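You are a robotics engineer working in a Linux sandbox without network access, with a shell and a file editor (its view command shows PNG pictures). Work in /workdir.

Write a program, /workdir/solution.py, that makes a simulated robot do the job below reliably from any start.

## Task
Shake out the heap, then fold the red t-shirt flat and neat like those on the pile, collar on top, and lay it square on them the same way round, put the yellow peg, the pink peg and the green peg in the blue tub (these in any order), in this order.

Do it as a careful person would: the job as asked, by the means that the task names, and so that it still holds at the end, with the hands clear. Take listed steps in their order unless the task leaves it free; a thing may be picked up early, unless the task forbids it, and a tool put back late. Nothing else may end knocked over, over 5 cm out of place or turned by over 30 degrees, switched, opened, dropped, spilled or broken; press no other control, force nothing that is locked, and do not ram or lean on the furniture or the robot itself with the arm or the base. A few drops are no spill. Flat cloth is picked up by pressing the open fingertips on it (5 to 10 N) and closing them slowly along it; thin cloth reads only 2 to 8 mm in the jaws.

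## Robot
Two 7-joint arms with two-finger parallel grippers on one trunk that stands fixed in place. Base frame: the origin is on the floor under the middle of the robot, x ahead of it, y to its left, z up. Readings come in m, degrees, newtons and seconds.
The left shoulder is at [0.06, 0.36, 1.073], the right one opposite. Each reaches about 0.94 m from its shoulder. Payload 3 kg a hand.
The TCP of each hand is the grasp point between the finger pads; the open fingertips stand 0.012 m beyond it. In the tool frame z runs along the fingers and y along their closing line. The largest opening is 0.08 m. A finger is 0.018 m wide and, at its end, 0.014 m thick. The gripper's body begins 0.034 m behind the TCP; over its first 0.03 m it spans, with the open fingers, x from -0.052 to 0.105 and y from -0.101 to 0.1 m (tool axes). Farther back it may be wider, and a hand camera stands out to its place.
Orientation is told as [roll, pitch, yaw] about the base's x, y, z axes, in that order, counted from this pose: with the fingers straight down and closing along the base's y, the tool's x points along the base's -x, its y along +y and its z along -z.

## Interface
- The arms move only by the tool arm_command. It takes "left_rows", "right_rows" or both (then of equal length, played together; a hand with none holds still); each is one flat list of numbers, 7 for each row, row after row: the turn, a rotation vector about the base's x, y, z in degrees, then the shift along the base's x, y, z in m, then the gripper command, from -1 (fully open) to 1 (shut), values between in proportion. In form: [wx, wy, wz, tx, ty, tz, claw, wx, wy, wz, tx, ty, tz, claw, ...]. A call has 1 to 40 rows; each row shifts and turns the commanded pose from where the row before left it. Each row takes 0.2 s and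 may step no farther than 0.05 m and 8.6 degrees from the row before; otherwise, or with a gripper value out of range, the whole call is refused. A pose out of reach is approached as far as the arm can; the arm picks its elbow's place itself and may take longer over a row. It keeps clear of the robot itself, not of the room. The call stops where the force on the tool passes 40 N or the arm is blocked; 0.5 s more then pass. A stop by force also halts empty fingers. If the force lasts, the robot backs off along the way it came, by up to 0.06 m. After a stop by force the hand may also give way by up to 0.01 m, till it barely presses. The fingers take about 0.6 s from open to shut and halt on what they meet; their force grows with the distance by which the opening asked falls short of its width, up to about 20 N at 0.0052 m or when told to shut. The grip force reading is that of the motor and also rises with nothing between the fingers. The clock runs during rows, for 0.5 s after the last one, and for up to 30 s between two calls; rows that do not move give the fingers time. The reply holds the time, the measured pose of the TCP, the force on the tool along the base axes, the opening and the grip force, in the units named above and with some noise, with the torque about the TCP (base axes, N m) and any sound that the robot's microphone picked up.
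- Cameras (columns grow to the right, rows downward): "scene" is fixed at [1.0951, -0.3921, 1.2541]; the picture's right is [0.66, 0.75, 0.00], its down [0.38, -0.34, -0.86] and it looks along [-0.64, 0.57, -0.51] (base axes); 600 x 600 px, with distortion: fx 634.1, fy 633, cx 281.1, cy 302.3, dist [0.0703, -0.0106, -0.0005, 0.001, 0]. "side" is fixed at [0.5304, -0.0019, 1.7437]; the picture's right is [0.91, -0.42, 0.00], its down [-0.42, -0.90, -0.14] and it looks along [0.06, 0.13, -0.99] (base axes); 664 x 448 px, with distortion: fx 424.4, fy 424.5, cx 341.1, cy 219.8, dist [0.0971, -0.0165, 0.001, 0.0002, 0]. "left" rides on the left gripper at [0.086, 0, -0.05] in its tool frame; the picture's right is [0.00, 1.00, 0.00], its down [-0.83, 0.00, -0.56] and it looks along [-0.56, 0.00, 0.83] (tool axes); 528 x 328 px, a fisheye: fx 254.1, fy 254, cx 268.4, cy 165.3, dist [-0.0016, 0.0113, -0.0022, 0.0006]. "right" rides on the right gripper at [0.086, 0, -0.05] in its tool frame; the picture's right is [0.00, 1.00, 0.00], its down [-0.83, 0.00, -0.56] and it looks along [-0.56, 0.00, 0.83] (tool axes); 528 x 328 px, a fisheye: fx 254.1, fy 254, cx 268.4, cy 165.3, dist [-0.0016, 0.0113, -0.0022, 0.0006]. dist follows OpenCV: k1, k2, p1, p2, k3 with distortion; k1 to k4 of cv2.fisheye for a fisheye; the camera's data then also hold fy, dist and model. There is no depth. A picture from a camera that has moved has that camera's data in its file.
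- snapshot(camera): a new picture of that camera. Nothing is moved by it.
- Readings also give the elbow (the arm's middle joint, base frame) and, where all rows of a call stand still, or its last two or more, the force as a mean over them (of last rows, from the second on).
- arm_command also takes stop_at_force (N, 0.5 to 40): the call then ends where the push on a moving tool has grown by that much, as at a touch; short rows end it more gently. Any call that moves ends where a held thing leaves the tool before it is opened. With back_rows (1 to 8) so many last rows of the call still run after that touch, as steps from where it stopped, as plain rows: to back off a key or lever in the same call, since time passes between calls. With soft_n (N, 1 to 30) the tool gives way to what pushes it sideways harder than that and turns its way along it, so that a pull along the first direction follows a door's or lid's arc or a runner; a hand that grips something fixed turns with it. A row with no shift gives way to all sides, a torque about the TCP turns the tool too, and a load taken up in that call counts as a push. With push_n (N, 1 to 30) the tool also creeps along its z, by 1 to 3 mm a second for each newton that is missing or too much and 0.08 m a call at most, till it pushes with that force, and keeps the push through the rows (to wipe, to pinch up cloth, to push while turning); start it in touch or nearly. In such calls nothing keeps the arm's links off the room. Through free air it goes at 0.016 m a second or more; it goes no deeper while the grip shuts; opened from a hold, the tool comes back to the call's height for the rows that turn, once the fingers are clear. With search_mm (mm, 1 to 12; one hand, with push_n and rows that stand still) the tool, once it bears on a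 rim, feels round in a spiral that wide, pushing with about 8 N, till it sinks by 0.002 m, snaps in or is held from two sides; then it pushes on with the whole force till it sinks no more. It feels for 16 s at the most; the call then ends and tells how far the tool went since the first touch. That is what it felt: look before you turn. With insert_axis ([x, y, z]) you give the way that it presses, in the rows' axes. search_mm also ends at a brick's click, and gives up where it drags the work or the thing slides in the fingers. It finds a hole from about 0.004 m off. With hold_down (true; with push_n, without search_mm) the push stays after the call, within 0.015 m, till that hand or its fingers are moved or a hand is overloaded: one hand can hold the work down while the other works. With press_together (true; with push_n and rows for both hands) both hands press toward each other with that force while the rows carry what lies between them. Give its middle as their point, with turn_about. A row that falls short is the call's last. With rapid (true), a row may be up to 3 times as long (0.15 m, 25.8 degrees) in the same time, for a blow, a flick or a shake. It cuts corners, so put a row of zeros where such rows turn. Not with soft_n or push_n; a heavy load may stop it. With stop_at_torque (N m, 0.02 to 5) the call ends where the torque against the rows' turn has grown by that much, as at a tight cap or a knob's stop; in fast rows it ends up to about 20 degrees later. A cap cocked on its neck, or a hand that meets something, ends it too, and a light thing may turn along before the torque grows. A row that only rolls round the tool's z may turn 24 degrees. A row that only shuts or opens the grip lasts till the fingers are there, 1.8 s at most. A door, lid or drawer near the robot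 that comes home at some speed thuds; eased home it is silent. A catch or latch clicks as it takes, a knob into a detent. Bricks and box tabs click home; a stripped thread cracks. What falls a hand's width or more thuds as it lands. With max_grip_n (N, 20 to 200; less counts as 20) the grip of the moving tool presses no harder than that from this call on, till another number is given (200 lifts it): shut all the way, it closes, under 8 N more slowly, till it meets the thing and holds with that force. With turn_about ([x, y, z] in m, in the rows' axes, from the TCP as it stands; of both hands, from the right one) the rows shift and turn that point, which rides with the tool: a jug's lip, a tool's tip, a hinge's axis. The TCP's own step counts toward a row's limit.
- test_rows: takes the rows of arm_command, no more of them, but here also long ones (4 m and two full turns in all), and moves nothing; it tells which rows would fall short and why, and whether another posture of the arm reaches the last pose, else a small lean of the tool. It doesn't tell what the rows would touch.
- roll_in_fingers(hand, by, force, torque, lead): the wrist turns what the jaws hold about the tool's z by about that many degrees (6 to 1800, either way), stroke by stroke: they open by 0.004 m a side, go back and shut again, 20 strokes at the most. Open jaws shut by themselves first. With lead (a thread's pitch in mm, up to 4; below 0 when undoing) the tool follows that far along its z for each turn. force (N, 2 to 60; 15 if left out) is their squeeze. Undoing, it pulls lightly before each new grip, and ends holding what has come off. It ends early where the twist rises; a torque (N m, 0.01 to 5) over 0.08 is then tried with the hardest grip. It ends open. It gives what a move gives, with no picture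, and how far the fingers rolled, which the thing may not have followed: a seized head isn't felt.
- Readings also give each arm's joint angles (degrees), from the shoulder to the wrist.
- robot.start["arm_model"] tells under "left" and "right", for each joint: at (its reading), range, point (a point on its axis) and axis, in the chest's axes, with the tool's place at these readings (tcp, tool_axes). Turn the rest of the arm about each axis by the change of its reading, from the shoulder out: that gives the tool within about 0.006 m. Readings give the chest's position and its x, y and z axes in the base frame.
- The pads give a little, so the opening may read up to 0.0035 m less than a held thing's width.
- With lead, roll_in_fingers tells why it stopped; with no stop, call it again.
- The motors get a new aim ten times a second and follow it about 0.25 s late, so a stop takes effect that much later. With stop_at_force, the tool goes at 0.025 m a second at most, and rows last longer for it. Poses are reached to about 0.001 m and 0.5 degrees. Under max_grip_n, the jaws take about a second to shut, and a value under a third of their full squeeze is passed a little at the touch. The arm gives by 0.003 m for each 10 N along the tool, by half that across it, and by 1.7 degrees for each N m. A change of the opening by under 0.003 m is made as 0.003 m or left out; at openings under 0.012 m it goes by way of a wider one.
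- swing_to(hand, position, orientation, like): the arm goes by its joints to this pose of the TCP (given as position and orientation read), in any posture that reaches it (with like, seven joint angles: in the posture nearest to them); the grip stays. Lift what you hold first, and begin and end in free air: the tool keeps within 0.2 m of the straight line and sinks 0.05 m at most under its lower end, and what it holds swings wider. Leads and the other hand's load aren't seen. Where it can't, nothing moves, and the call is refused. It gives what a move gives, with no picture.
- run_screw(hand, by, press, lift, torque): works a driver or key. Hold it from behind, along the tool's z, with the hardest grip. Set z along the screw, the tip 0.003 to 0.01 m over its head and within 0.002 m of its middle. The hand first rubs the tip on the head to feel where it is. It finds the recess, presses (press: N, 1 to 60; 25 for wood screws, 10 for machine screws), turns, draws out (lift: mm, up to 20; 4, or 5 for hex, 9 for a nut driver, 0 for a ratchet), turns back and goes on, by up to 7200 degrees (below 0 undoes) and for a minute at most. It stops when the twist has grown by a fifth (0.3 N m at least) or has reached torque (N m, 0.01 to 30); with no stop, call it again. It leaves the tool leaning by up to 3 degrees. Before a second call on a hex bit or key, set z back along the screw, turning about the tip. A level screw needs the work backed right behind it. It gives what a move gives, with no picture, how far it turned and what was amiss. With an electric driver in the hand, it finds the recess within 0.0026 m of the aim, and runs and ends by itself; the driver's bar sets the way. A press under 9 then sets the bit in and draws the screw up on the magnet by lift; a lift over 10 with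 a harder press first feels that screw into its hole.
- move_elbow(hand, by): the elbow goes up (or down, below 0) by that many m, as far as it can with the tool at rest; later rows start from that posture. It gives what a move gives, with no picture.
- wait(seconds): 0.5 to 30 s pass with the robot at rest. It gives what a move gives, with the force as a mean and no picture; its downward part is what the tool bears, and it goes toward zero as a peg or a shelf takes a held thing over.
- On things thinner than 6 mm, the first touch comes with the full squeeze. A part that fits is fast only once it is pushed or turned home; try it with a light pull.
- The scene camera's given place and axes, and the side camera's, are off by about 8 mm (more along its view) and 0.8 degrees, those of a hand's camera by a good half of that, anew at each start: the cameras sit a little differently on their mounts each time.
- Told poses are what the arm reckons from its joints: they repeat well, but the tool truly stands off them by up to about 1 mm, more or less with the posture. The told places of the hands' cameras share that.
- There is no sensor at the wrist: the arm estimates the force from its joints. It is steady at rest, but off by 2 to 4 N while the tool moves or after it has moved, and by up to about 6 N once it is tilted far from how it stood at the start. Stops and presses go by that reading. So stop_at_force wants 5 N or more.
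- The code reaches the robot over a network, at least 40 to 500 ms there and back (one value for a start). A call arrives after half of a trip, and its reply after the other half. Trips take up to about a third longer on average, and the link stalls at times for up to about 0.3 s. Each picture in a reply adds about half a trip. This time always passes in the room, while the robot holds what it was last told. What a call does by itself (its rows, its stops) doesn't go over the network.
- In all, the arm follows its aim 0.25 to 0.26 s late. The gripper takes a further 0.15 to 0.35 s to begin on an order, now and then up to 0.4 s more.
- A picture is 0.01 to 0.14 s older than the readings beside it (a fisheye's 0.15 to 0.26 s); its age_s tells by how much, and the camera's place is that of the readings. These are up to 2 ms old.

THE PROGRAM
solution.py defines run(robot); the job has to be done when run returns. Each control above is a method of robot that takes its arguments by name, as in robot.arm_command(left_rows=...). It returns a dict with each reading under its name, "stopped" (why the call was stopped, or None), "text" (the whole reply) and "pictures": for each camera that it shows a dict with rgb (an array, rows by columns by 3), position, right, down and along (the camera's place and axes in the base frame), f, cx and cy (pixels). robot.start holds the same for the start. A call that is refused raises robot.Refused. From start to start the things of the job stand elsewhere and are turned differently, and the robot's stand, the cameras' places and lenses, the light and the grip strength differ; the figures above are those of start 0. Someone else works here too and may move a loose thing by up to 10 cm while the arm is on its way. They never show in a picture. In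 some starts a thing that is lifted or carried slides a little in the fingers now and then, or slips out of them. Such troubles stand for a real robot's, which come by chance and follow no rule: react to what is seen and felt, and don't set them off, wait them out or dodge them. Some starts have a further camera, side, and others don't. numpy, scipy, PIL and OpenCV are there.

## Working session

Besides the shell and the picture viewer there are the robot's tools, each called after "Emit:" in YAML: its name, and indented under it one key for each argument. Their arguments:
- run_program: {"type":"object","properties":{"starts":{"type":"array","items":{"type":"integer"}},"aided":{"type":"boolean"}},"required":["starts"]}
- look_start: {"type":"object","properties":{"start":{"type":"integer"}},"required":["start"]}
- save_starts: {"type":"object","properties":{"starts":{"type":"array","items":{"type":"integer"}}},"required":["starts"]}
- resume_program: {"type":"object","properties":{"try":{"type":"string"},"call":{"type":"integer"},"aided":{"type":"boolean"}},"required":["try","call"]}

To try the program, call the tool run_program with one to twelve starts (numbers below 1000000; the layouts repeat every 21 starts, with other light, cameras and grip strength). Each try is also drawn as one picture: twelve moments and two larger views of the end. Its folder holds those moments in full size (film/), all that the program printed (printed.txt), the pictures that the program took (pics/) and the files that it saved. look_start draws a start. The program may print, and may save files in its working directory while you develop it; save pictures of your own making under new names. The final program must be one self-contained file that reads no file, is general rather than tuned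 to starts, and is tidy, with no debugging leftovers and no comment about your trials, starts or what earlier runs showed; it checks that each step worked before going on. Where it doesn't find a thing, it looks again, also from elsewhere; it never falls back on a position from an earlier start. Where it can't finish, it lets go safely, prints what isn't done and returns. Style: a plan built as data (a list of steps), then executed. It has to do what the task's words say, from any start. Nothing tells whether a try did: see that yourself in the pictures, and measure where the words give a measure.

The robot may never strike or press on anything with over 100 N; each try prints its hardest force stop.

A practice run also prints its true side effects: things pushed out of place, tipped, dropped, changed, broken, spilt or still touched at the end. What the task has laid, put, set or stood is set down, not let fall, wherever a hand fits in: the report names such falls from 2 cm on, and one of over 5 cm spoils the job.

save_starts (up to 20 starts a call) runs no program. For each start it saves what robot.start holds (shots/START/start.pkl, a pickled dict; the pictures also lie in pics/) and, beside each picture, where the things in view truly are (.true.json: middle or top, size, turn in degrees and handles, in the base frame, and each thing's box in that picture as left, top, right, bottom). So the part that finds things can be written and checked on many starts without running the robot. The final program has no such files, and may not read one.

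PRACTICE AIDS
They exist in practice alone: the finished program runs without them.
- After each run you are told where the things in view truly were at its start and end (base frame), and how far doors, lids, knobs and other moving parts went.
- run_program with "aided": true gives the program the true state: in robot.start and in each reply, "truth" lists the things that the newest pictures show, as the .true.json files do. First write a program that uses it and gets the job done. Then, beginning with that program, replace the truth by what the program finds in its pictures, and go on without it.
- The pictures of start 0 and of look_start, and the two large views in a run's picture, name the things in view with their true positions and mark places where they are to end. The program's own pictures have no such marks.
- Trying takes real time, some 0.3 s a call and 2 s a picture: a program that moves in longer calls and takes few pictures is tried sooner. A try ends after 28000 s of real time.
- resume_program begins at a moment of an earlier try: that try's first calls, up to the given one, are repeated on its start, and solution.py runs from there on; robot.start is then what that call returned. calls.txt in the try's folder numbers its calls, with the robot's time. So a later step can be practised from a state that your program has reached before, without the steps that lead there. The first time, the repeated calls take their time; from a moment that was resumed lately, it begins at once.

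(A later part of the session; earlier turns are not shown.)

```bash
cd /workdir && cat src/g_pile.py
```

```text
# ---------------------------------------------------------------------- pile
# The pile stands beyond the right hand's reach, and a folded shirt keeps its shape only in two
# hands. So the pile is drawn nearer to take the shirt, and then pushed back to its place.
# A place of the pile is [x, y, heading of its collars].

PUSH_LEAN = 22                   # keeps the hand off the shirt, and the fingertips low on the bottom one
# By the direction of a push, counted from that heading: how far to the left of its middle the hand may be.
PUSH_OFFSETS = {0: (0.0, -0.02), 90: (0.0, 0.014, 0.027, 0.038)}
LEAST_PUSH = 0.012
MOST_BEND = 150.0                # degrees per metre of a push
GYRATION = (PILE_SIZE ** 2).sum() / 12
PUSH_BOUNDS = [(0.0, 0.12), (0.0, 0.42), (-MOST_BEND, MOST_BEND), (-MOST_BEND, MOST_BEND)]
FARTHEST = 0.9                   # from its shoulder, a hand still lays a packet down


def pile_map(at):
    return polygon(rim_points(at, PILE_SIZE))


def bare_pile_in(station, views):
    """The place of the pile with nothing on it, or None."""
    mask = largest(opened(footprint(views, station.top + 0.028, station.top + 0.04, lambda view: view.colour("green")), 0.02))
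    if not 0.7 < area(mask) / PILE_SIZE.prod() < 1.2:
        return None
    centre, angle, _ = rectangle(mask, 0.0 if station.pile is None else station.pile[2])
    return np.append(centre + 0.005 * towards(angle), angle)


def top_shirt_in(station, views):
    """The place of the red shirt on the pile, or None."""
    mask = shirt_map(views, station.top + PILE_HEIGHT + 0.018)
    if not 0.7 < area(mask) / PILE_SIZE.prod() < 1.4:
        return None
    centre, angle, _ = rectangle(mask, station.pile[2])
    return np.append(centre, angle)


def find_pile(station, near):
    """Look for the tub with the pegs beside it, and for the pile; chart them."""
    stacked = station.under_shirt is not None
    station.arms.move({"right": station.aside("right")}, gaps={"right": FULL_GAP})
    look_for(station, "left", lambda views: tub_in(station, views), "tub",
             (station.edge + 0.16, station.lane[1] + 0.07), yaw=0.0, height=0.42)
    station.unchart("low things")
    station.chart("pegs", pegs_in(station, station.views, PEGS), PEG_HEIGHT)
    finder = top_shirt_in if stacked else bare_pile_in
    station.pile = look_for(station, "left", lambda views: finder(station, views), "pile", near, yaw=0.0, height=0.38)
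    if stacked:
        station.pile += station.under_shirt
    note('PILE', station.pile, truth('folded green t-shirt', station), truth('folded blue t-shirt', station))  #dev
    station.chart("pile", pile_map(station.pile), STACK_HEIGHT if stacked else PILE_HEIGHT)


def least_costly(cost, bounds):
    """The values within these bounds that cost least; cost takes an array of trials for each value."""
    return optimize.differential_evolution(lambda trials: cost(*trials), bounds, maxiter=10 * len(bounds), popsize=14, seed=0,
                                           polish=False, vectorized=True, updating="deferred").x


def room_for_pile(station, *left_out):
    """A map of the distance from all else on the table."""
    return signed_distance(np.any([mask for name, (mask, _) in station.things.items() if name not in ("pile", *left_out)], axis=0))


def crowding(room, ways):
    """A cost for the pile's coming too near other things on these ways."""
    near = np.maximum(0.014 - sample(room, rim_points(ways, PILE_SIZE)).min(axis=-1), 0.0)
    return (near + 100 * near ** 2).max(axis=-1) + 2 * near.mean(axis=-1)


def from_home(station, at):
    """A cost for the pile's being left at these places."""
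    away, turned = np.linalg.norm(at[..., :2] - station.home[:2], axis=-1), np.abs(at[..., 2] - station.home[2])
    return away + 3 * np.maximum(away - 0.025, 0) + 0.0005 * turned + 0.004 * np.maximum(turned - 16, 0)


def push_legs(start, outward, length, first_bend, last_bend, steps=12):
    """By the direction of the push, the places that the pile passes as it goes outward and then on a curve to the left."""
    onward = np.insert(towards(start[..., 2]), 2, 0.0, axis=-1)
    out = np.linspace(start, start + np.expand_dims(outward, -1) * onward, 3, axis=-2)
    step, bends = np.expand_dims(length / steps, -1), np.linspace(first_bend, last_bend, steps, axis=-1)
    onward = towards(start[..., 2:] + step * (bends.cumsum(axis=-1) - bends / 2) + 90)
    moves = step[..., None] * np.concatenate([onward, bends[..., None]], axis=-1)
    return {0: out, 90: out[..., -1:, :] + np.insert(moves, 0, 0.0, axis=-2).cumsum(axis=-2)}


def push_options(station, side, ways, spare, heights):
    """Yields a hand, its poses with both fingertips against the pile, and which steps of the ways they can push."""
    onward, across = towards(ways[..., 2] + side), towards(ways[..., 2] + side + 90)
    cos, sin = towards(PUSH_LEAN)
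    steps = np.diff(ways, axis=-2)
    centre_of_push = -GYRATION * np.radians(steps[..., 2]) / (np.linalg.norm(steps[..., :2], axis=-1) + 1e-9)
    for offset, hand in itertools.product(PUSH_OFFSETS[side], HANDS):
        xy = ways[..., :2] + across * offset - onward * (PILE_SIZE[side // 90] / 2 + 0.006 + TIP * sin)
        poses = pose(xy, station.top + 0.003 + TIP * cos + 0.009 * sin, ways[..., 2] + side - 180 * (hand == "left"), onward * PUSH_LEAN)
        good = station.arms.reaches(hand, poses, spare) & station.clears(poses, heights)
        yield hand, poses, good[..., 1:] & good[..., :-1] & (np.abs(offset - centre_of_push) < 0.03)


def leg_length(ways):
    return np.linalg.norm(ways[..., -1, :2] - ways[..., 0, :2], axis=-1)


def push_costs(station, spare):
    """A function that gives the cost of pushing the pile along legs and leaving it at their end."""
    room, heights = room_for_pile(station, "packet"), station.heights_without("pile", "packet")

    def costs(legs):
        total = from_home(station, legs[90][..., -1, :]) + crowding(room, legs[90]) + 0.0003 * np.abs(np.diff(legs[90][..., 2])).sum(axis=-1)
        for side, ways in legs.items():
            pushable = np.any([good for _, _, good in push_options(station, side, ways, spare, heights)], axis=0)
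            total += np.minimum(leg_length(ways) / LEAST_PUSH, 1) * (0.012 + 0.1 * (~pushable).sum(axis=-1))
        return total

    return costs


def stacking_place(station):
    """A place of the pile that both hands reach, and from which it can be pushed home."""
    costs, room = push_costs(station, 0.008), room_for_pile(station)

    def legs_home(x, y, angle, *push):
        legs = push_legs(np.stack([x, y, angle], axis=-1), *push)
        shift = (legs[0][..., :1, :] - legs[90][..., -1:, :] + station.home) * (1, 1, 0)
        return {side: ways + shift for side, ways in legs.items()}

    def cost(*values):
        legs = legs_home(*values)
        at = legs[0][:, 0]
        far = at[:, :2] + PACKET_WAY[0][0] * towards(at[:, 2])
        farthest = np.max([np.linalg.norm(far + CLAMP_SPAN / 2 * towards(at[:, 2] + 90 * SIDE[h]) - station.arms.shoulder(h)[:2], axis=1)
                           for h in HANDS], axis=0)
        return costs(legs) + crowding(room, at[:, None]) + 10 * np.maximum(farthest - FARTHEST, 0)

    best = least_costly(cost, [(-0.04, 0.04), (-0.04, 0.04), (-24, 15), *PUSH_BOUNDS])
    note('SERIES', best, cost(*best[:, None]), legs_home(*best)[0][0], legs_home(*best)[90][[0, -1]])  #dev
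    return legs_home(*best)[0][0]


def drag_pile(station, goal):
    """Press both fingertips on the bare pile, and draw it round what is in the way."""
    arms, room, start = station.arms, room_for_pile(station), station.pile
    share = np.linspace(0, 1, 13)[:, None]

    def way_with(*bulge):
        return start + (goal - start) * share + 4 * share * (1 - share) * np.stack(bulge, axis=-1)[..., None, :]

    way = way_with(*least_costly(lambda x, y, turned: crowding(room, way_with(x, y, turned)) + 0.05 * np.hypot(x, y) + 0.0002 * abs(turned),
                                 [(-0.08, 0.08), (-0.08, 0.08), (-12, 12)]))
    note('DRAG', way[[0, 6, -1]], crowding(room, way))  #dev
    for lean in range(12, 25, 4):
        poses = pose(way[:, :2] - 0.045 * towards(way[:, 2]), station.top + PILE_HEIGHT + TIP, way[:, 2], lean * towards(way[:, 2]))
        if arms.reaches("left", poses, 0.005).all():
            break
    arms.move({"left": [shifted(poses[0], dz=0.08), shifted(poses[0], dz=0.012)]}, speed=(0.2, 0.08), gaps={"left": FULL_GAP})
    for push, rows in ((6, 10), (16, 4)):
        arms.jaws({"left": FULL_GAP}, wait_rows=rows, push_n=push)
    arms.move({"left": shifted(poses[1:], dz=arms.pose("left")[2] - poses[0, 2])}, speed=0.04, rest=1, push_n=16)
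    arms.move({"left": shifted(arms.pose("left"), dz=0.08)})


def fetch_pile(station):
    """Draw the pile past the tub, till both hands can lay the packet on it."""
    station.chart("packet", opened(station.shirt, 0.01), 0.035)
    find_pile(station, (station.edge + 0.35, station.lane[1] + 0.12) if station.pile is None else station.pile[:2])
    if station.home is None:
        station.home = station.pile
    goal = stacking_place(station)
    for _ in range(4):
        off = station.pile - goal
        if np.hypot(*off[:2]) < 0.02 and abs(off[2]) < 5 and None not in packet_way(station, station.pile[:2], station.pile[2], PILE_HEIGHT):
            station.unchart("packet")
            return station.look()
        drag_pile(station, goal - np.append(0.008 * unit(off[:2]) + 0.005 * towards(goal[2]), 0.0))
        station.pile = goal
        find_pile(station, goal[:2])
    raise Trouble("the pile can't be brought within reach")


def is_packet(station):
    """The packet's middle, heading and the level that it lies on, if it is whole; or None."""
    on_pile = station.pile is not None and station.shirt.any() and np.linalg.norm(middle(station.shirt) - station.pile[:2]) < 0.07
    shape = packet_shape(station, PILE_HEIGHT * on_pile)
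    return (*shape, PILE_HEIGHT * on_pile) if shape and abs(wrap(shape[1])) < 35 else None


def stack(station):
    """Lift the packet by its fold and lay it on the pile."""
    centre, collar, size, level = is_packet(station)
    at = station.pile
    way = packet_way(station, at[:2], at[2], PILE_HEIGHT)
    lift_packet(station, centre - towards(collar) * (size[0] / 2 - 0.018), collar, level, 0.05, 4.0,
                (at[:2] + 0.06 * towards(at[2]), at[2], PILE_HEIGHT + 0.285))
    lay_packet(station, way)
    station.arms.move({"right": station.aside("right")}, gaps={"right": FULL_GAP})
    station.shirt = shirt_map(station.look_over("left", at[:2], 0.0, 0.4), station.top + PILE_HEIGHT + 0.018)
    shot(station, 'stacked')  #dev
    note('STACKED', at, _spy[0].truth.get('small red t-shirt'), truth('folded green t-shirt', station))  #dev
    shape = packet_shape(station, PILE_HEIGHT)
    if shape is None:
        raise Trouble("the shirt has lost its shape")
    own = (outline(opened(station.shirt, 0.01)) - at[:2]) @ turn(at[2])[:2, :2]
    edges = np.array([own.max(axis=0), -own.min(axis=0)]) - PILE_SIZE / 2
    note('EDGES', edges.ravel())  #dev
    if np.abs(edges).max() > 0.023 or abs(wrap(shape[1] - at[2])) > 12:
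        raise Trouble("the shirt does not lie square on the pile")
    station.under_shirt = at - top_shirt_in(station, station.views)
    station.chart("pile", pile_map(at), STACK_HEIGHT)


def push_pile(station, side, way):
    """Push the pile along as much of this way as one hand can."""
    arms = station.arms
    options = [(hand, poses, good.cumprod().sum()) for hand, poses, good in
               push_options(station, side, way, -0.003, station.heights_without("pile", "packet"))]
    hand, poses, count = max(options, key=lambda option: option[2])
    if count == 0:
        raise Trouble("no hand can push the pile on")
    note('SLIDE', hand, side, poses[0], poses[count], 'goal', way[count])  #dev
    before, after = (shifted(poses[k], *(-0.02 * towards(way[k, 2] + side))) for k in (0, count))
    if not (station.leaves_room(hand, before) and station.leaves_room(hand, after)):
        arms.move({OTHER[hand]: station.aside(OTHER[hand])})
    arms.move({hand: [shifted(before, dx=-0.03, dz=0.16), shifted(before, dz=0.08), shifted(before, dz=0.012), before]},
              speed=(0.22, 0.2, 0.1, 0.03), gaps={hand: FULL_GAP})
    arms.move({hand: [*poses[:count + 1], after, shifted(after, dx=-0.02, dz=0.14)]}, speed=[0.05] * (count + 2) + [0.15])
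    station.pile = way[count]


def return_pile(station):
    """Push the pile round the tub to where it stood."""
    for _ in range(6):
        find_pile(station, station.pile[:2])
        costs = push_costs(station, -0.003)
        legs = push_legs(station.pile, *least_costly(lambda *push: costs(push_legs(station.pile + 0 * push[0][:, None], *push)), PUSH_BOUNDS))
        if from_home(station, legs[90][-1]) > from_home(station, station.pile) - LEAST_PUSH:
            break
        side = 0 if leg_length(legs[0]) > LEAST_PUSH else 90
        push_pile(station, side, legs[side])
    if np.linalg.norm(station.pile[:2] - station.home[:2]) > 0.046 or abs(station.pile[2] - station.home[2]) > 27:
        raise Trouble("the pile is not back in its place")


def clear_lane(station):
    """Get the shirt off the pile and the pile home, if it has been fetched, and chart the lane."""
    arms = station.arms
    if station.pile is not None and np.linalg.norm(station.pile[:2] - station.home[:2]) > 0.04:
        near_pile = station.shirt & grown(pile_map(station.pile), 0.02)
        if area(near_pile) > 0.0005:
            places = MAP_XY[opened(station.shirt, 0.015)]
            xy = places[np.linalg.norm(places - middle(station.shirt) + (0.03, 0.02), axis=1).argmin()]
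            arms.move({"left": station.aside("left")})
            pinch_ends(station, {"right": (arms.leaning("right", xy, station.top + sample(station.heights, [xy])[0] + 0.025, 90.0), 90.0)}, 0.07)
            place = np.array([station.edge + 0.12, station.lane[0] + 0.13])
            arms.move({"right": [holding(station, "right", *way) for way in ((xy, 0.45), (place, 0.45), (place, 0.06))]}, speed=0.15)
            release(station, ["right"])
        return_pile(station)
    station.find_lane()
```

```bash
cd /workdir && cat src/c_view.py src/d_pattern.py
```

```text
# -------------------------------------------------------------------- vision

CELL = 0.002
MAP_X = np.arange(0.30, 1.20, CELL)
MAP_Y = np.arange(-0.80, 0.80, CELL)
MAP_XY = np.stack(np.meshgrid(MAP_X, MAP_Y, indexing="ij"), axis=-1)
# Colours as (hue from, hue to, least strength) in the plane of log(R/G), log(B/G),
# counted from the table's own colour.
COLOURS = {"red": (-23, 11, 0.30), "pink": (12, 55, 0.35), "yellow": (-100, -58, 0.45),
           "green": (-165, -112, 0.18), "blue": (100, 160, 0.35)}


def cell_of(xy):
    """Column and row of a place in a map."""
    return ((np.asarray(xy)[..., :2] - (MAP_X[0], MAP_Y[0])) / CELL)[..., ::-1]


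def place_of(cell):
    return np.asarray(cell)[..., ::-1] * CELL + (MAP_X[0], MAP_Y[0])


def sample(grid, xy):
    cell = cell_of(xy)
    return ndimage.map_coordinates(grid.astype(np.float32, copy=False), [cell[..., 1], cell[..., 0]],
                                   order=1, mode="nearest")


def disc(radius):
    size = 2 * int(round(radius / CELL)) + 1
    return cv2.getStructuringElement(cv2.MORPH_ELLIPSE, (size, size))


def opened(mask, radius):
    return cv2.morphologyEx(mask.astype(np.uint8), cv2.MORPH_OPEN, disc(radius)) > 0


def closed(mask, radius):
    return cv2.morphologyEx(mask.astype(np.uint8), cv2.MORPH_CLOSE, disc(radius)) > 0


def grown(mask, radius):
    return cv2.dilate(mask.astype(np.uint8), disc(radius)) > 0


def largest(mask):
    labels, count = ndimage.label(mask)
    return labels == np.bincount(labels[mask]).argmax() if count else mask


def area(mask):
    return mask.sum() * CELL ** 2


def pieces(mask):
    labels, count = ndimage.label(mask)
    return [labels == k + 1 for k in range(count)]


def middle(mask):
    return MAP_XY[mask].mean(axis=0)


def outline(mask):
    contours, _ = cv2.findContours(mask.astype(np.uint8), cv2.RETR_EXTERNAL, cv2.CHAIN_APPROX_NONE)
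    return place_of(max(contours, key=len)[:, 0])


def rectangle(mask, near):
    """Middle, heading (within 45 degrees of near) and size of the least rectangle round a mask."""
    centre, size, angle = cv2.minAreaRect(outline(mask).astype(np.float32) * 1000)
    if abs(wrap(angle - near, period=180)) > 45:
        size, angle = size[::-1], angle + 90
    return np.array(centre) / 1000, wrap(angle, near, 180), np.array(size) / 1000


def long_axis(mask):
    return heading(np.linalg.eigh(np.cov(MAP_XY[mask].T))[1][:, 1])


def rim_points(at, size):
    """Points all round the rectangles of this size at these places (x, y, heading)."""
    own = np.array([p for k in np.linspace(-0.5, 0.5, 13) for p in ((k, -0.5), (k, 0.5), (-0.5, k), (0.5, k))]) * size
    at = np.asarray(at)[..., None, :]
    return at[..., :2] + own[:, :1] * towards(at[..., 2]) + own[:, 1:] * towards(at[..., 2] + 90)


def polygon(points):
    """The map of the least convex shape round these points."""
    mask = np.zeros(MAP_XY.shape[:2], np.uint8)
    return cv2.fillConvexPoly(mask, cv2.convexHull(np.round(cell_of(points)).astype(np.int32)), 1) > 0


class View:
    """One picture, with its camera in the table's frame and its pixels sorted by colour."""

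    def __init__(self, picture, frame, hidden_by=()):
        back = turn(-frame)
        self.picture = picture
        self.position = back @ picture["position"]
        self.axes = back @ np.column_stack([picture[k] for k in ("right", "down", "along")])
        self.fisheye = picture.get("model") == "fisheye"
        self.rgb = cv2.GaussianBlur(picture["rgb"].astype(np.float32), (0, 0), 0.7)
        log = np.log(self.rgb + 8)
        chroma = log[..., [0, 2]] - log[..., [1]]
        self.clear = self._clear_pixels(hidden_by)
        greyish = self.clear & (np.abs(chroma - (-0.05, -0.04)).max(axis=2) < 0.1) & (self.rgb[..., 1] > 60)
        greenest = greyish & (chroma[..., 0] <= np.percentile(chroma[greyish, 0], 50)) if greyish.any() else greyish
        self.chroma = chroma - (np.median(chroma[greenest], axis=0) if greenest.any() else 0.0)
        self.brightness = self.rgb[..., 0] / min(np.percentile(self.rgb[greenest, 0], 90) if greenest.any() else 255, 225)
        self.hue = np.degrees(np.arctan2(self.chroma[..., 1], self.chroma[..., 0]))
        self.strength = np.linalg.norm(self.chroma, axis=2)

    def _clear_pixels(self, balls):
        """The pixels that show neither a hand camera's own fingers nor the other arm."""
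        rows, columns = self.rgb.shape[:2]
        clear = np.ones((rows, columns), np.uint8)
        if self.fisheye:
            v, u = np.mgrid[:rows, :columns]
            across = (u - self.picture["cx"]) / self.picture["f"]
            down = (v - self.picture["cy"]) / self.picture["f"]
            clear[(np.hypot(across, down) > 1.05) | (down > 0.52) | ((down > 0.21) & (np.abs(across) > 0.33))] = 0
        for *centre, radius in balls:
            ray = np.array(centre) - self.position
            if ray @ self.axes[:, 2] > 0.02 and np.linalg.norm(ray) > radius * 1.2:
                a = unit(np.cross(ray, (0.1, 0.2, 1.0)))
                b = unit(np.cross(ray, a))
                rim = [centre + 1.15 * radius * (a * np.cos(t) + b * np.sin(t)) for t in np.arange(0, 6.28, 0.4)]
                cv2.fillConvexPoly(clear, np.clip(self.pixel(rim), -5000, 5000).astype(np.int32), 0)
        return clear > 0

    def pixel(self, points):
        x, y, z = np.moveaxis((np.asarray(points) - self.position) @ self.axes, -1, 0)
        k = self.picture.get("dist", np.zeros(5))
        if self.fisheye:
            r = np.hypot(x, y) + 1e-9
            t = np.arctan2(r, z)
            scale = t * np.polyval([k[3], k[2], k[1], k[0], 1.0], np.minimum(t, 1.5) ** 2) / r
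        else:
            z = np.maximum(z, 1e-3)
            r2 = np.minimum((x * x + y * y) / (z * z), 2.0)
            scale = (1 + k[0] * r2 + k[1] * r2 * r2) / z
        return np.stack([self.picture["cx"] + self.picture["f"] * x * scale,
                         self.picture["cy"] + self.picture.get("fy", self.picture["f"]) * y * scale], axis=-1)

    def colour(self, name):
        low, high, least = COLOURS[name]
        return (self.hue > low) & (self.hue < high) & (self.strength > least) & self.clear

    def redness(self, low, high):
        """The pixels that are redder than the table by so much: pale things, too, stand out by this."""
        red = cv2.GaussianBlur(self.chroma[..., 0], (0, 0), 1.5)
        return (red > low) & (red < high) & self.clear

    def from_above(self, z, *images):
        """The images as maps of the level z."""
        uv = self.pixel(np.dstack([MAP_XY, np.full(MAP_XY.shape[:2], z)])).astype(np.float32)
        maps = [cv2.remap(image.astype(np.float32), uv, None, cv2.INTER_LINEAR) for image in images]
        return [m > 0.5 if image.dtype == bool else m for m, image in zip(maps, images)]


def common_part(views, z, pixels):
    """The map of what some view shows as pixels(view) at the level z, and no view shows otherwise."""
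    some, denied = np.zeros((2, *MAP_XY.shape[:2]), bool)
    for view in views:
        shown, clear = view.from_above(z, pixels(view), view.clear)
        some |= shown
        denied |= clear & ~shown
    return some & ~denied


def footprint(views, low, high, pixels):
    """The map of a thing with upright sides between two levels."""
    return common_part(views, low, pixels) & common_part(views, high, pixels)


def near_edge(views, z):
    """Heading and distance of the straight line that has the table beyond it and none before it."""
    off, on = (sum(view.from_above(z, view.redness(*limits))[0].astype(np.float32) for view in views)
               for limits in ((0.05, 9.0), (-0.05, 0.05)))
    distances, along = np.arange(0.3, 0.8, CELL), np.arange(-0.6, 0.6, 0.01)

    def best(angle):
        xy = distances[:, None, None] * towards(angle) + along[:, None] * towards(angle + 90)
        before, beyond = (sample(np.pad(grid[1:-1, 1:-1], 1), xy) for grid in (off, on))
        score = sum((np.roll(before, k, axis=0) * np.roll(beyond, -k, axis=0)).sum(axis=1) for k in (1, 2, 3, 5))
        return score[5:-5].max(), angle, distances[5 + score[5:-5].argmax()]

    rough = max(best(angle) for angle in range(-60, 61, 2))[1]
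    score, angle, distance = max(best(rough + more) for more in np.arange(-1.5, 1.6, 0.25))
    if score < 60:
        raise Trouble("the table's edge is not to be seen")
    return angle, distance


def pale_pixels(view):
    """What is white or beige, and so redder or much brighter than the table."""
    pale = view.redness(0.055, 0.25) | (view.brightness > 1.12) & view.clear
    return ndimage.binary_opening(pale & ~ndimage.binary_dilation(view.strength > 0.3, iterations=5))


def shirt_pixels(view):
    """The red cloth with its print."""
    red = ndimage.binary_opening(view.colour("red"))
    warm = (view.hue > -100) & (view.hue < 0) & (view.strength > 0.6) & view.clear
    return ndimage.binary_fill_holes(ndimage.binary_propagation(red, mask=red | warm))


def shirt_map(views, z):
    return largest(opened(common_part(views, z, shirt_pixels), 0.004))


# ------------------------------------------------------------ shirt's pattern

LENGTH, HALF_WIDTH = 0.42, 0.156
# The corners of one half of the flat shirt: (down from the collar, out from the middle).
CUFF, HEM = (0.111, 0.251), (LENGTH, HALF_WIDTH)
CORNERS = ((0.016, 0.025), (0.0, 0.05), (0.043, 0.145), CUFF, (0.189, 0.203), (0.184, 0.163), HEM)
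# Stretches of that outline: (down from, down to, out from, out to).
PARTS = {"shoulder": (0.0, 0.05, -0.07, 0.15), "sleeve": (0.0, 0.2, 0.04, 0.26), "hem": (0.31, LENGTH, 0.02, 0.17)}


def pattern_outline(step=0.012):
    """Points round the flat shirt, and the outward normal at each."""
    half = np.array(CORNERS)
    corners = np.vstack([half, half[::-1] * (1, -1)])
    points, normals = [], []
    for a, b in zip(corners, np.roll(corners, -1, axis=0)):
        count = max(2, int(round(np.linalg.norm(b - a) / step)))
        points += [a + (b - a) * (k + 0.5) / count for k in range(count)]
        normals += [unit((a[1] - b[1], b[0] - a[0]))] * count
    return np.array(points), np.array(normals)


PATTERN, PATTERN_NORMALS = pattern_outline()


def signed_distance(mask):
    inside, outside = (cv2.distanceTransform(m.astype(np.uint8), cv2.DIST_L2, 5) for m in (mask, ~mask))
    return (outside - inside) * CELL


class Lie:
    """The pattern with its collar at origin and its hem to the heading down, laid over the cloth's outline."""

    def __init__(self, distance, origin, down):
        self.distance, self.origin, self.down = distance, np.asarray(origin), down

    @classmethod
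    def of(cls, mask, about=0, within=180):
        """The lie, with down near a heading, in which most of the two outlines agree."""
        distance, whole = signed_distance(mask), np.ones(len(PATTERN), bool)
        lies = [cls(distance, *guess).fitted(whole) for guess in cls.guesses(mask, range(about - within, about + within, 4))]
        return max(lies, key=lambda lie: lie.agreement(whole))

    @staticmethod
    def guesses(mask, headings, count=6, bin_size=0.006):
        """The origins and headings for which most pairs of outline points vote."""
        edge = outline(mask)[::2]
        facing = heading(np.roll(edge, -2, axis=0) - np.roll(edge, 2, axis=0))
        facing += 90 if sample(mask, edge + 0.005 * towards(facing + 90)).mean() < 0.5 else -90
        found = []
        for down in headings:
            i, k = np.nonzero(np.abs(wrap(facing[:, None] - heading(PATTERN_NORMALS) - down)) < 14)
            cells = np.round((edge[i] - PATTERN[k] @ turn(down)[:2, :2].T) / bin_size).astype(int)
            low = cells.min(axis=0)
            votes = np.zeros(np.ptp(cells, axis=0) + 1, np.float32)
            np.add.at(votes, tuple((cells - low).T), 1)
            votes = cv2.blur(votes, (3, 3))
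            found.append((votes.max(), (np.unravel_index(votes.argmax(), votes.shape) + low) * bin_size, down))
        guesses = []
        for _, origin, down in sorted(found, key=lambda f: -f[0]):
            if all(abs(wrap(down - other)) > 10 for _, other in guesses):
                guesses.append((origin, down))
        return guesses[:count]

    def place(self, down, out):
        return self.origin + np.stack([down, out], axis=-1) @ turn(self.down)[:2, :2].T

    def agreement(self, chosen, tolerance=0.008):
        """The share of the chosen points of the pattern that lie on the cloth's outline."""
        inner, outer = (sample(self.distance, self.place(*(PATTERN[chosen] + step * PATTERN_NORMALS[chosen]).T))
                        for step in (-0.005, 0.005))
        return np.mean(np.exp(-((inner + outer) / 2 / tolerance) ** 2) * np.clip((outer - inner) / 0.008, 0, 1))

    def fitted(self, chosen, shift=(0.0, 0.0)):
        """The lie near this one in which the chosen points agree best; the search begins so far off."""
        pivot = PATTERN[chosen].mean(axis=0)
        there = self.place(*pivot)

        def moved(by):
            return Lie(self.distance, there + by[:2] - turn(self.down + by[2])[:2, :2] @ pivot, self.down + by[2])

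        simplex = np.append(shift, 0.0) + np.vstack([np.zeros(3), np.diag([0.01, 0.01, 4.0])])
        return moved(optimize.minimize(lambda by: 60 * by[:2] @ by[:2] - moved(by).agreement(chosen), simplex[0],
                                       method="Nelder-Mead", options={"initial_simplex": simplex, "maxfev": 100}).x)

    def part(self, name, side, least=0.68):
        """The lie of one part of the shirt on this side of its middle, or None if that part is not smooth."""
        top, bottom, inner, outer = PARTS[name]
        down, out = PATTERN[:, 0], PATTERN[:, 1] * side
        chosen = (down > top - 1e-6) & (down < bottom + 1e-6) & (out > inner) & (out < outer)
        lie = max((self.fitted(chosen, shift) for shift in ((0, 0), (0.025, 0), (-0.025, 0), (0, 0.025), (0, -0.025))),
                  key=lambda lie: lie.agreement(chosen))
        note('  PART', name, side, round(lie.agreement(chosen), 2), lie.origin, round(lie.down), 'of', self.origin, round(self.down))  #dev
        return lie if lie.agreement(chosen) > least and abs(lie.down - self.down) < 20 else None
```

```bash
cd /workdir && cat src/e_station.py src/h_pegs.py src/z_plan.py
```

```text
# ------------------------------------------------------------------- station

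EDGE_ROUNDING = 0.007            # the flat top begins this far behind the edge that is seen
USUAL_TABLE_TOP = 0.74           # good enough to look by, until the top has been felt
BASKET_HEIGHT, TUB_HEIGHT, PILE_HEIGHT, STACK_HEIGHT = 0.09, 0.05, 0.042, 0.075
TUB_SIZE, PILE_SIZE = np.array([0.14, 0.12]), np.array([0.229, 0.189])


class Station:
    """The robot at its table: what it has seen there, and how it keeps clear of it."""

    def __init__(self, robot):
        self.robot, self.arms = robot, Arms(robot)
        self.top = USUAL_TABLE_TOP
        self.edge = None
        self.lane = None             # right and left bound of the free stretch round the heap
        self.things = {}             # name: (map, height)
        self.heights = np.zeros(MAP_XY.shape[:2], np.float32)
        self.views = []              # those of the last look,
        self.shirt = None            # and the map of the shirt in them
        self.holds = {}              # hand: its yaw when the cloth that it holds runs along y to the other hand
        self.pile = self.home = None  # where the pile is, and where it belongs
        self.under_shirt = None      # the pile's place less the shirt's, once that lies on it

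    @property
    def mid(self):
        return float(np.mean(self.lane))

    # -- looking

    def view(self, camera):
        picture = self.robot.snapshot(camera=camera)["pictures"][camera]
        in_the_way = [self.arms.balls(h, self.arms.pose(h)) for h in HANDS if h != camera]
        return View(picture, self.arms.frame, np.vstack(in_the_way))

    def lookout(self, hand):
        return self.arms.leaning(hand, (self.edge + 0.16, self.mid + 0.2 * SIDE[hand]), self.top + 0.43, -90 * SIDE[hand])

    def aside(self, hand):
        return pose((self.edge + 0.03, self.mid + 0.36 * SIDE[hand]), self.top + 0.38, -60 * SIDE[hand])

    def look(self, hands=HANDS):
        """Look at the lane from its sides."""
        self.arms.move({h: self.lookout(h) for h in hands}, speed=0.24, gaps=dict.fromkeys(hands, FULL_GAP), rest=1)
        self.views = [self.view(h) for h in hands]
        self.shirt = shirt_map(self.views, self.top + 0.006)
        dump('look', self, self.shirt)  #dev

    def look_over(self, hand, xy, yaw, height=0.36):
        """Look down on a place with one hand."""
        p = self.arms.leaning(hand, np.asarray(xy) - 0.3 * height * towards(yaw), self.top + height, yaw)
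        self.arms.move({hand: p}, rest=1)
        self.views = [self.view(hand)]
        dump('over', self)  #dev
        return self.views

    # -- keeping clear

    def chart(self, name, mask, height):
        self.things[name] = mask, height
        self.heights = self.heights_without()

    def unchart(self, name):
        self.things.pop(name, None)
        self.heights = self.heights_without()

    def heights_without(self, *left_out):
        return np.max([grown(m, 0.012) * np.float32(h) for name, (m, h) in self.things.items() if name not in left_out], axis=0)

    def free(self, xy):
        """Whether these places are on the bare table."""
        return (sample(self.heights, xy) == 0) & (np.asarray(xy)[..., 0] > self.edge + 0.012)

    def clears(self, p, heights=None):
        """Whether the hand's body is above the table and the things on it at these poses."""
        under = p[..., None, :3] + UNDERSIDE @ np.swapaxes(tool_axes(p), -1, -2)
        return (under[..., 2] > self.top + sample(self.heights if heights is None else heights, under) + 0.004).all(axis=-1)

    def leaves_room(self, hand, p):
        """Whether the hand can come down to this pose with the other arm where it is."""
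        other = {OTHER[hand]: self.arms.pose(OTHER[hand])}
        return all(self.arms.room_between({hand: shifted(p, dz=dz), **other}) > 0.03 for dz in (0.0, 0.07, 0.14))

    def grasp_poses(self, hand, xy, z, axis, slack, most_roll):
        """Poses, best first with their costs, that close across the axis give or take slack degrees."""
        off, flip, pitch, roll = np.array(list(itertools.product(
            range(-slack, slack + 1, 15), (0, 180), (0, -10, 10, -18, 18, -24), range(-most_roll, most_roll + 1, 4)))).T
        yaw = self.arms.unwound(hand, xy, axis + off + flip)
        poses = pose(np.broadcast_to(xy, (len(yaw), 2)), z, yaw, towards(yaw) * pitch[:, None] + towards(yaw + 90) * roll[:, None])
        costs = abs(off) / 45 + abs(pitch) / 20 + (roll / 5) ** 2 + abs(yaw + 60 * SIDE[hand]) / 120
        best = {}
        for i in sorted(np.flatnonzero(self.arms.reaches(hand, poses) & self.clears(poses)), key=costs.__getitem__):
            best.setdefault(yaw[i], (costs[i], poses[i]))
        return list(best.values())

    # -- survey

    def find_table(self):
        arms = self.arms
        arms.frame = 0.0
        arms.move({h: pose((0.42, 0.22 * SIDE[h]), self.top + 0.46, 0.0) for h in HANDS},
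                  gaps=dict.fromkeys(HANDS, FULL_GAP), rest=1)
        self.views = [self.view(h) for h in HANDS]
        dump('first', self)  #dev
        arms.frame, edge = near_edge(self.views, self.top)
        self.edge = edge + EDGE_ROUNDING
        heap = shirt_map([View(view.picture, arms.frame) for view in self.views], self.top + 0.02)
        if area(heap) < 0.005:
            heap = shirt_map([self.view("scene")], self.top + 0.03)
        if area(heap) < 0.005:
            raise Trouble("the red t-shirt is not to be seen")
        self.lane = middle(heap)[1] + np.array([-0.3, 0.3])
        note('TABLE', arms.frame, self.edge, self.lane)  #dev

    def find_lane(self):
        """Chart what stands to either side of the shirt, as the hand above that side sees its top."""
        self.arms.move({h: pose((self.edge + 0.03, self.mid + 0.27 * SIDE[h]), self.top + 0.44, 0.0) for h in HANDS},
                       gaps=dict.fromkeys(HANDS, FULL_GAP), rest=1)
        self.views = [self.view(h) for h in HANDS]
        self.shirt = shirt_map(self.views, self.top + 0.006)
        if area(self.shirt) < 0.005:
            raise Trouble("the red t-shirt is not to be seen")
        self.chart_sides(*self.views)
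        dump('lane', self, self.shirt)  #dev
        note('LANE', self.lane, self.lane[1] - self.lane[0])  #dev

    def chart_sides(self, left, right):
        on_table = (MAP_XY[..., 0] > self.edge + 0.02) & (MAP_XY[..., 0] < self.edge + 0.5)
        pale = common_part([right], self.top + BASKET_HEIGHT, pale_pixels)
        low = common_part([left], self.top + 0.045, lambda view: view.colour("green") | view.colour("blue"))
        found = {"basket": (ndimage.binary_fill_holes(closed(pale & on_table, 0.03)), BASKET_HEIGHT + 0.008, 0.02),
                 "low things": (closed(low & on_table, 0.006), TUB_HEIGHT, 0.015)}
        covered = grown(self.shirt, 0.03) & (self.heights > 0)
        self.things = {name: (mask & covered, height) for name, (mask, height) in self.things.items()}
        for name, (mask, height, least) in found.items():
            self.chart(name, opened(mask, least) | self.things.get(name, [False])[0], height)
        taken = MAP_Y[np.any([mask[MAP_X < self.edge + 0.36] for mask, _ in self.things.values()], axis=(0, 1))]
        self.lane = np.array([taken[taken < self.mid].max(initial=self.mid - 0.3),
                              taken[taken > self.mid].min(initial=self.mid + 0.3)])

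    def feel_top(self):
        arms = self.arms
        places = MAP_XY[~grown(self.shirt | (self.heights > 0), 0.11) & (MAP_XY[..., 0] > self.edge + 0.03)]
        xy = places[np.linalg.norm(places - (self.edge, self.mid - 0.1), axis=1).argmin()]
        p = arms.leaning("right", xy, self.top + TIP + 0.025, 90.0)
        arms.move({"right": [shifted(p, dz=0.12), p]}, gaps={"right": 0.02})
        if arms.feel("right", shifted(p, dz=-0.06), speed=0.009) < 0.003:
            raise Trouble("the table's top was not felt")
        self.top = arms.pose("right")[2] - TIP
        note('TOP', self.top)  #dev
        arms.move({"right": shifted(p, dz=0.12)})


def survey(station):
    station.find_table()
    station.find_lane()
    station.feel_top()


# ---------------------------------------------------------------------- pegs

# Where each peg goes: how far along the tub from its middle, and how much higher than it lay on the table.
PEGS = {"yellow": (0.02, 0.008), "pink": (-0.02, 0.008), "green": (0.0, 0.024)}
PEG_HEIGHT = 0.018
PEG_GAP = 0.04                   # the jaws' opening on the way down to a peg


def nearest_hand(station, xy):
    return min(HANDS, key=lambda h: np.linalg.norm(xy - station.arms.shoulder(h)[:2]))


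def tub_in(station, views):
    """Middle and heading of the tub's long side, or None; charts it."""
    blue = footprint(views, station.top + 0.002, station.top + TUB_HEIGHT,
                     lambda view: ndimage.binary_fill_holes(view.colour("blue")))
    mask = largest(opened(blue, 0.025))
    if not 0.75 < area(mask) / TUB_SIZE.prod() < 1.25:
        return None
    centre, angle, size = rectangle(mask, 0.0)
    note('TUB', centre, angle, size, truth('blue tub', station))  #dev
    station.chart("tub", mask, TUB_HEIGHT)
    return centre, angle if size[0] > size[1] else angle + 90


def peg_in(station, views, colour):
    """The map of this peg, or None."""
    z = station.top + 0.6 * PEG_HEIGHT
    cloth = grown(opened(common_part(views, z, lambda view: shirt_pixels(view) | view.colour("green")), 0.022), 0.025)
    mask = common_part(views, z, lambda view: view.colour(colour)) & (MAP_XY[..., 0] > station.edge - 0.03)
    found = [m for m in pieces(grown(mask, 0.004)) if 0.0008 < area(m) < 0.006 and cloth[m].mean() < 0.6]
    return max((m for m in found if 0.04 < rectangle(m, 0.0)[2].max() < 0.13), key=area, default=None)


def pegs_in(station, views, colours):
    """The map of those of these pegs that show."""
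    pegs = [peg_in(station, views, colour) for colour in colours]
    return np.any([np.zeros(MAP_XY.shape[:2], bool), *(peg for peg in pegs if peg is not None)], axis=0)


def look_for(station, hand, finder, what, near, yaw=None, height=0.33):
    """Look at a place, then from other sides of it, till the finder gives something."""
    for *shift, higher in ((0, 0, 0), (0, 0.12, 0.1), (0, -0.15, 0.1), (0.1, 0, 0.1)):
        found = finder(station.look_over(hand, np.add(near, shift), -90 * SIDE[hand] if yaw is None else yaw, height + higher))
        if found is not None:
            return found
    raise Trouble(f"the {what} is not to be seen")


def peg_grasp(station, hand, peg, others):
    """The pose that takes a peg across its middle, or as near to that as its neighbours allow."""
    centre, axis, _ = rectangle(peg, long_axis(peg))
    room = signed_distance(others | (station.heights > 0) & ~grown(peg, 0.004))
    options = []
    for along in (0.0, -0.01, 0.01, -0.02, 0.02, -0.028, 0.028):
        xy = centre + along * towards(axis)
        fingers = xy + np.outer((-1, 1), towards(axis + 90)) * (PEG_GAP / 2 + 0.007)
        crowding = max(0.0, 0.016 - sample(room, fingers).min())
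        options += [(cost + 30 * abs(along) + 200 * crowding, p)
                    for cost, p in station.grasp_poses(hand, xy, station.top + TIP + 0.005, axis, 15, 12)]
    if not options:
        raise Trouble("no hand fits round the peg")
    return min(options, key=lambda option: option[0])[1]


def pick_peg(station, hand, colour, peg):
    """Take the peg, aiming again from close above it; returns the pose and how far off its middle that is."""
    arms, top = station.arms, station.top
    crowd = pegs_in(station, station.views, set(PEGS) - {colour})
    p = peg_grasp(station, hand, peg, crowd)
    for _ in range(3):
        arms.move({hand: at_height(p, top + 0.14)}, rest=1)
        station.views = [station.view(hand)]
        dump('hover', station)  #dev
        peg = peg_in(station, station.views, colour)
        if peg is None:
            raise Trouble("it has gone from where it lay")
        aimed, p = p, peg_grasp(station, hand, peg, crowd)
        if np.linalg.norm(p[:2] - aimed[:2]) < 0.015:
            break
    arms.move({hand: [at_height(p, top + 0.11), shifted(p, dz=0.025)]}, gaps={hand: PEG_GAP}, speed=0.12)
    if arms.feel(hand, p) > 0.006:
        raise Trouble("the fingers met something on the way down")
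    arms.jaws({hand: 0.0})
    if arms.opening(hand) < 0.006:
        raise Trouble("the fingers closed on nothing")
    return p, (p[:2] - rectangle(peg, 0.0)[0]) @ towards(p[3])


def lower_peg(station, hand, grasp, off_middle, tub, spot):
    """Set the held peg down across the tub, so far along it and above its floor as spot says."""
    arms, top, (centre, angle) = station.arms, station.top, tub
    yaw = arms.unwound(hand, centre, wrap(angle + 90, -70 * SIDE[hand], 180))
    p = pose(centre + spot[0] * towards(angle) + off_middle * towards(yaw), grasp[2] + spot[1], yaw,
             turn(yaw - grasp[3])[:2, :2] @ grasp[4:])
    while not station.clears(p):
        p[2] += 0.002
    way = [at_height(grasp, top + 0.09), at_height(p, top + 0.09), at_height(p, top + 0.073)]
    arms.move({hand: way}, speed=0.12)
    if arms.opening(hand) < 0.006:
        raise Trouble("it slipped out of the fingers")
    if arms.feel(hand, p) > 0.028:
        arms.move({hand: [way[1], way[0], shifted(grasp, dz=0.004)]}, speed=0.1)
        raise Trouble("it met the tub's rim")
    arms.jaws({hand: arms.opening(hand) + 0.009})


def shows_in_tub(station, tub, colour):
    inside = (np.abs((MAP_XY - tub[0]) @ turn(tub[1])[:2, :2]) < TUB_SIZE / 2 - 0.004).all(axis=-1)
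    return area(inside & common_part(station.views, station.top + 0.025, lambda view: view.colour(colour))) > 0.0001


def put_peg(station, colour):
    arms = station.arms
    tub = np.array([station.edge + 0.12, station.lane[1] + 0.08]), 0.0
    hand = nearest_hand(station, tub[0])
    arms.move({OTHER[hand]: station.aside(OTHER[hand]), hand: at_height(arms.pose(hand), station.top + 0.33)},
              gaps={hand: FULL_GAP})
    for _ in range(7):
        tub = look_for(station, hand, lambda views: tub_in(station, views), "tub", tub[0] + (0.0, 0.05))
        peg = peg_in(station, station.views, colour)
        if shows_in_tub(station, tub, colour) and (peg is None or np.linalg.norm(middle(peg) - tub[0]) < 0.05):
            return
        if peg is None:
            peg = look_for(station, hand, lambda views: peg_in(station, views, colour), colour + " peg", tub[0] + (0.0, 0.15))
        note('PEG', colour, rectangle(peg, long_axis(peg)), truth(colour + ' peg', station))  #dev
        if np.linalg.norm(middle(peg) - tub[0]) < 0.045:
            return
        try:
            lower_peg(station, hand, *pick_peg(station, hand, colour, peg), tub, PEGS[colour])
        except Trouble as trouble:
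            print(f"The {colour} peg needs another go: {trouble}")
            arms.jaws({hand: min(arms.opening(hand) + 0.012, PEG_GAP)})
        arms.move({hand: at_height(arms.pose(hand), station.top + 0.12)})
        arms.gap[hand] = FULL_GAP
    raise Trouble(f"the {colour} peg is not in the tub")


# ---------------------------------------------------------------------- plan

# needs tells from the last look whether the shirt is as the step wants it; that checks the step before.
Step = collections.namedtuple("Step", "name act needs", defaults=[None])

PLAN = [
    Step("find the table and the heap", survey),
    Step("shake out the heap", shake_out),
    Step("spread the shirt out", spread, needs=free_shoulder),
    Step("smooth it with its chest up", face_up, needs=smooth_sides),
    Step("fold its sides under", fold_sides, needs=fold_line),
    Step("fold it in half", fold_in_half, needs=strip_shape),
    Step("bring the pile within reach", fetch_pile, needs=is_packet),
    Step("lay the shirt on the pile", stack, needs=is_packet),
    Step("slide the pile back to its place", return_pile),
    *(Step(f"put the {colour} peg in the tub", functools.partial(put_peg, colour=colour)) for colour in PEGS),
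]
MOST_SETBACKS = 8
MOST_GOES = 2                    # at a step that needs something, before the shirt is shaken out anew


def step_to_resume(station, index, goes):
    """After a setback: let go, look, and find the latest step up to this one that can be begun."""
    if station.lane is not None:
        let_go(station)
    if PLAN[index].needs:
        station.look()
    while PLAN[index].needs and (goes[index] >= MOST_GOES or not PLAN[index].needs(station)):
        index -= 1
    return index


def run(robot):
    robot = Spy(robot)  #dev
    station, goes = Station(robot), collections.Counter()
    index, setbacks, troubled = 0, 0, False
    while index < len(PLAN) and setbacks <= MOST_SETBACKS:
        try:
            if troubled:
                index, troubled = step_to_resume(station, index, goes), False
            step = PLAN[index]
            note('STEP', step.name, robot.t)  #dev
            if step.needs is None:
                goes.clear()
            elif not step.needs(station):
                raise Trouble("the shirt does not lie as this step needs")
            goes[index] += 1
            step.act(station)
            index += 1
        except (Trouble, robot.Refused) as trouble:
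            print(f"Setback at '{PLAN[index].name}': {trouble}")
            note('SETBACK', PLAN[index].name, trouble)  #dev
            setbacks, troubled = setbacks + 1, True
    with contextlib.suppress(Trouble, robot.Refused):
        if station.lane is not None:
            let_go(station)
    print("Not done: " + "; ".join(step.name for step in PLAN[index:]) if index < len(PLAN) else "Done.")
    shot(station, 'end')  #dev
```

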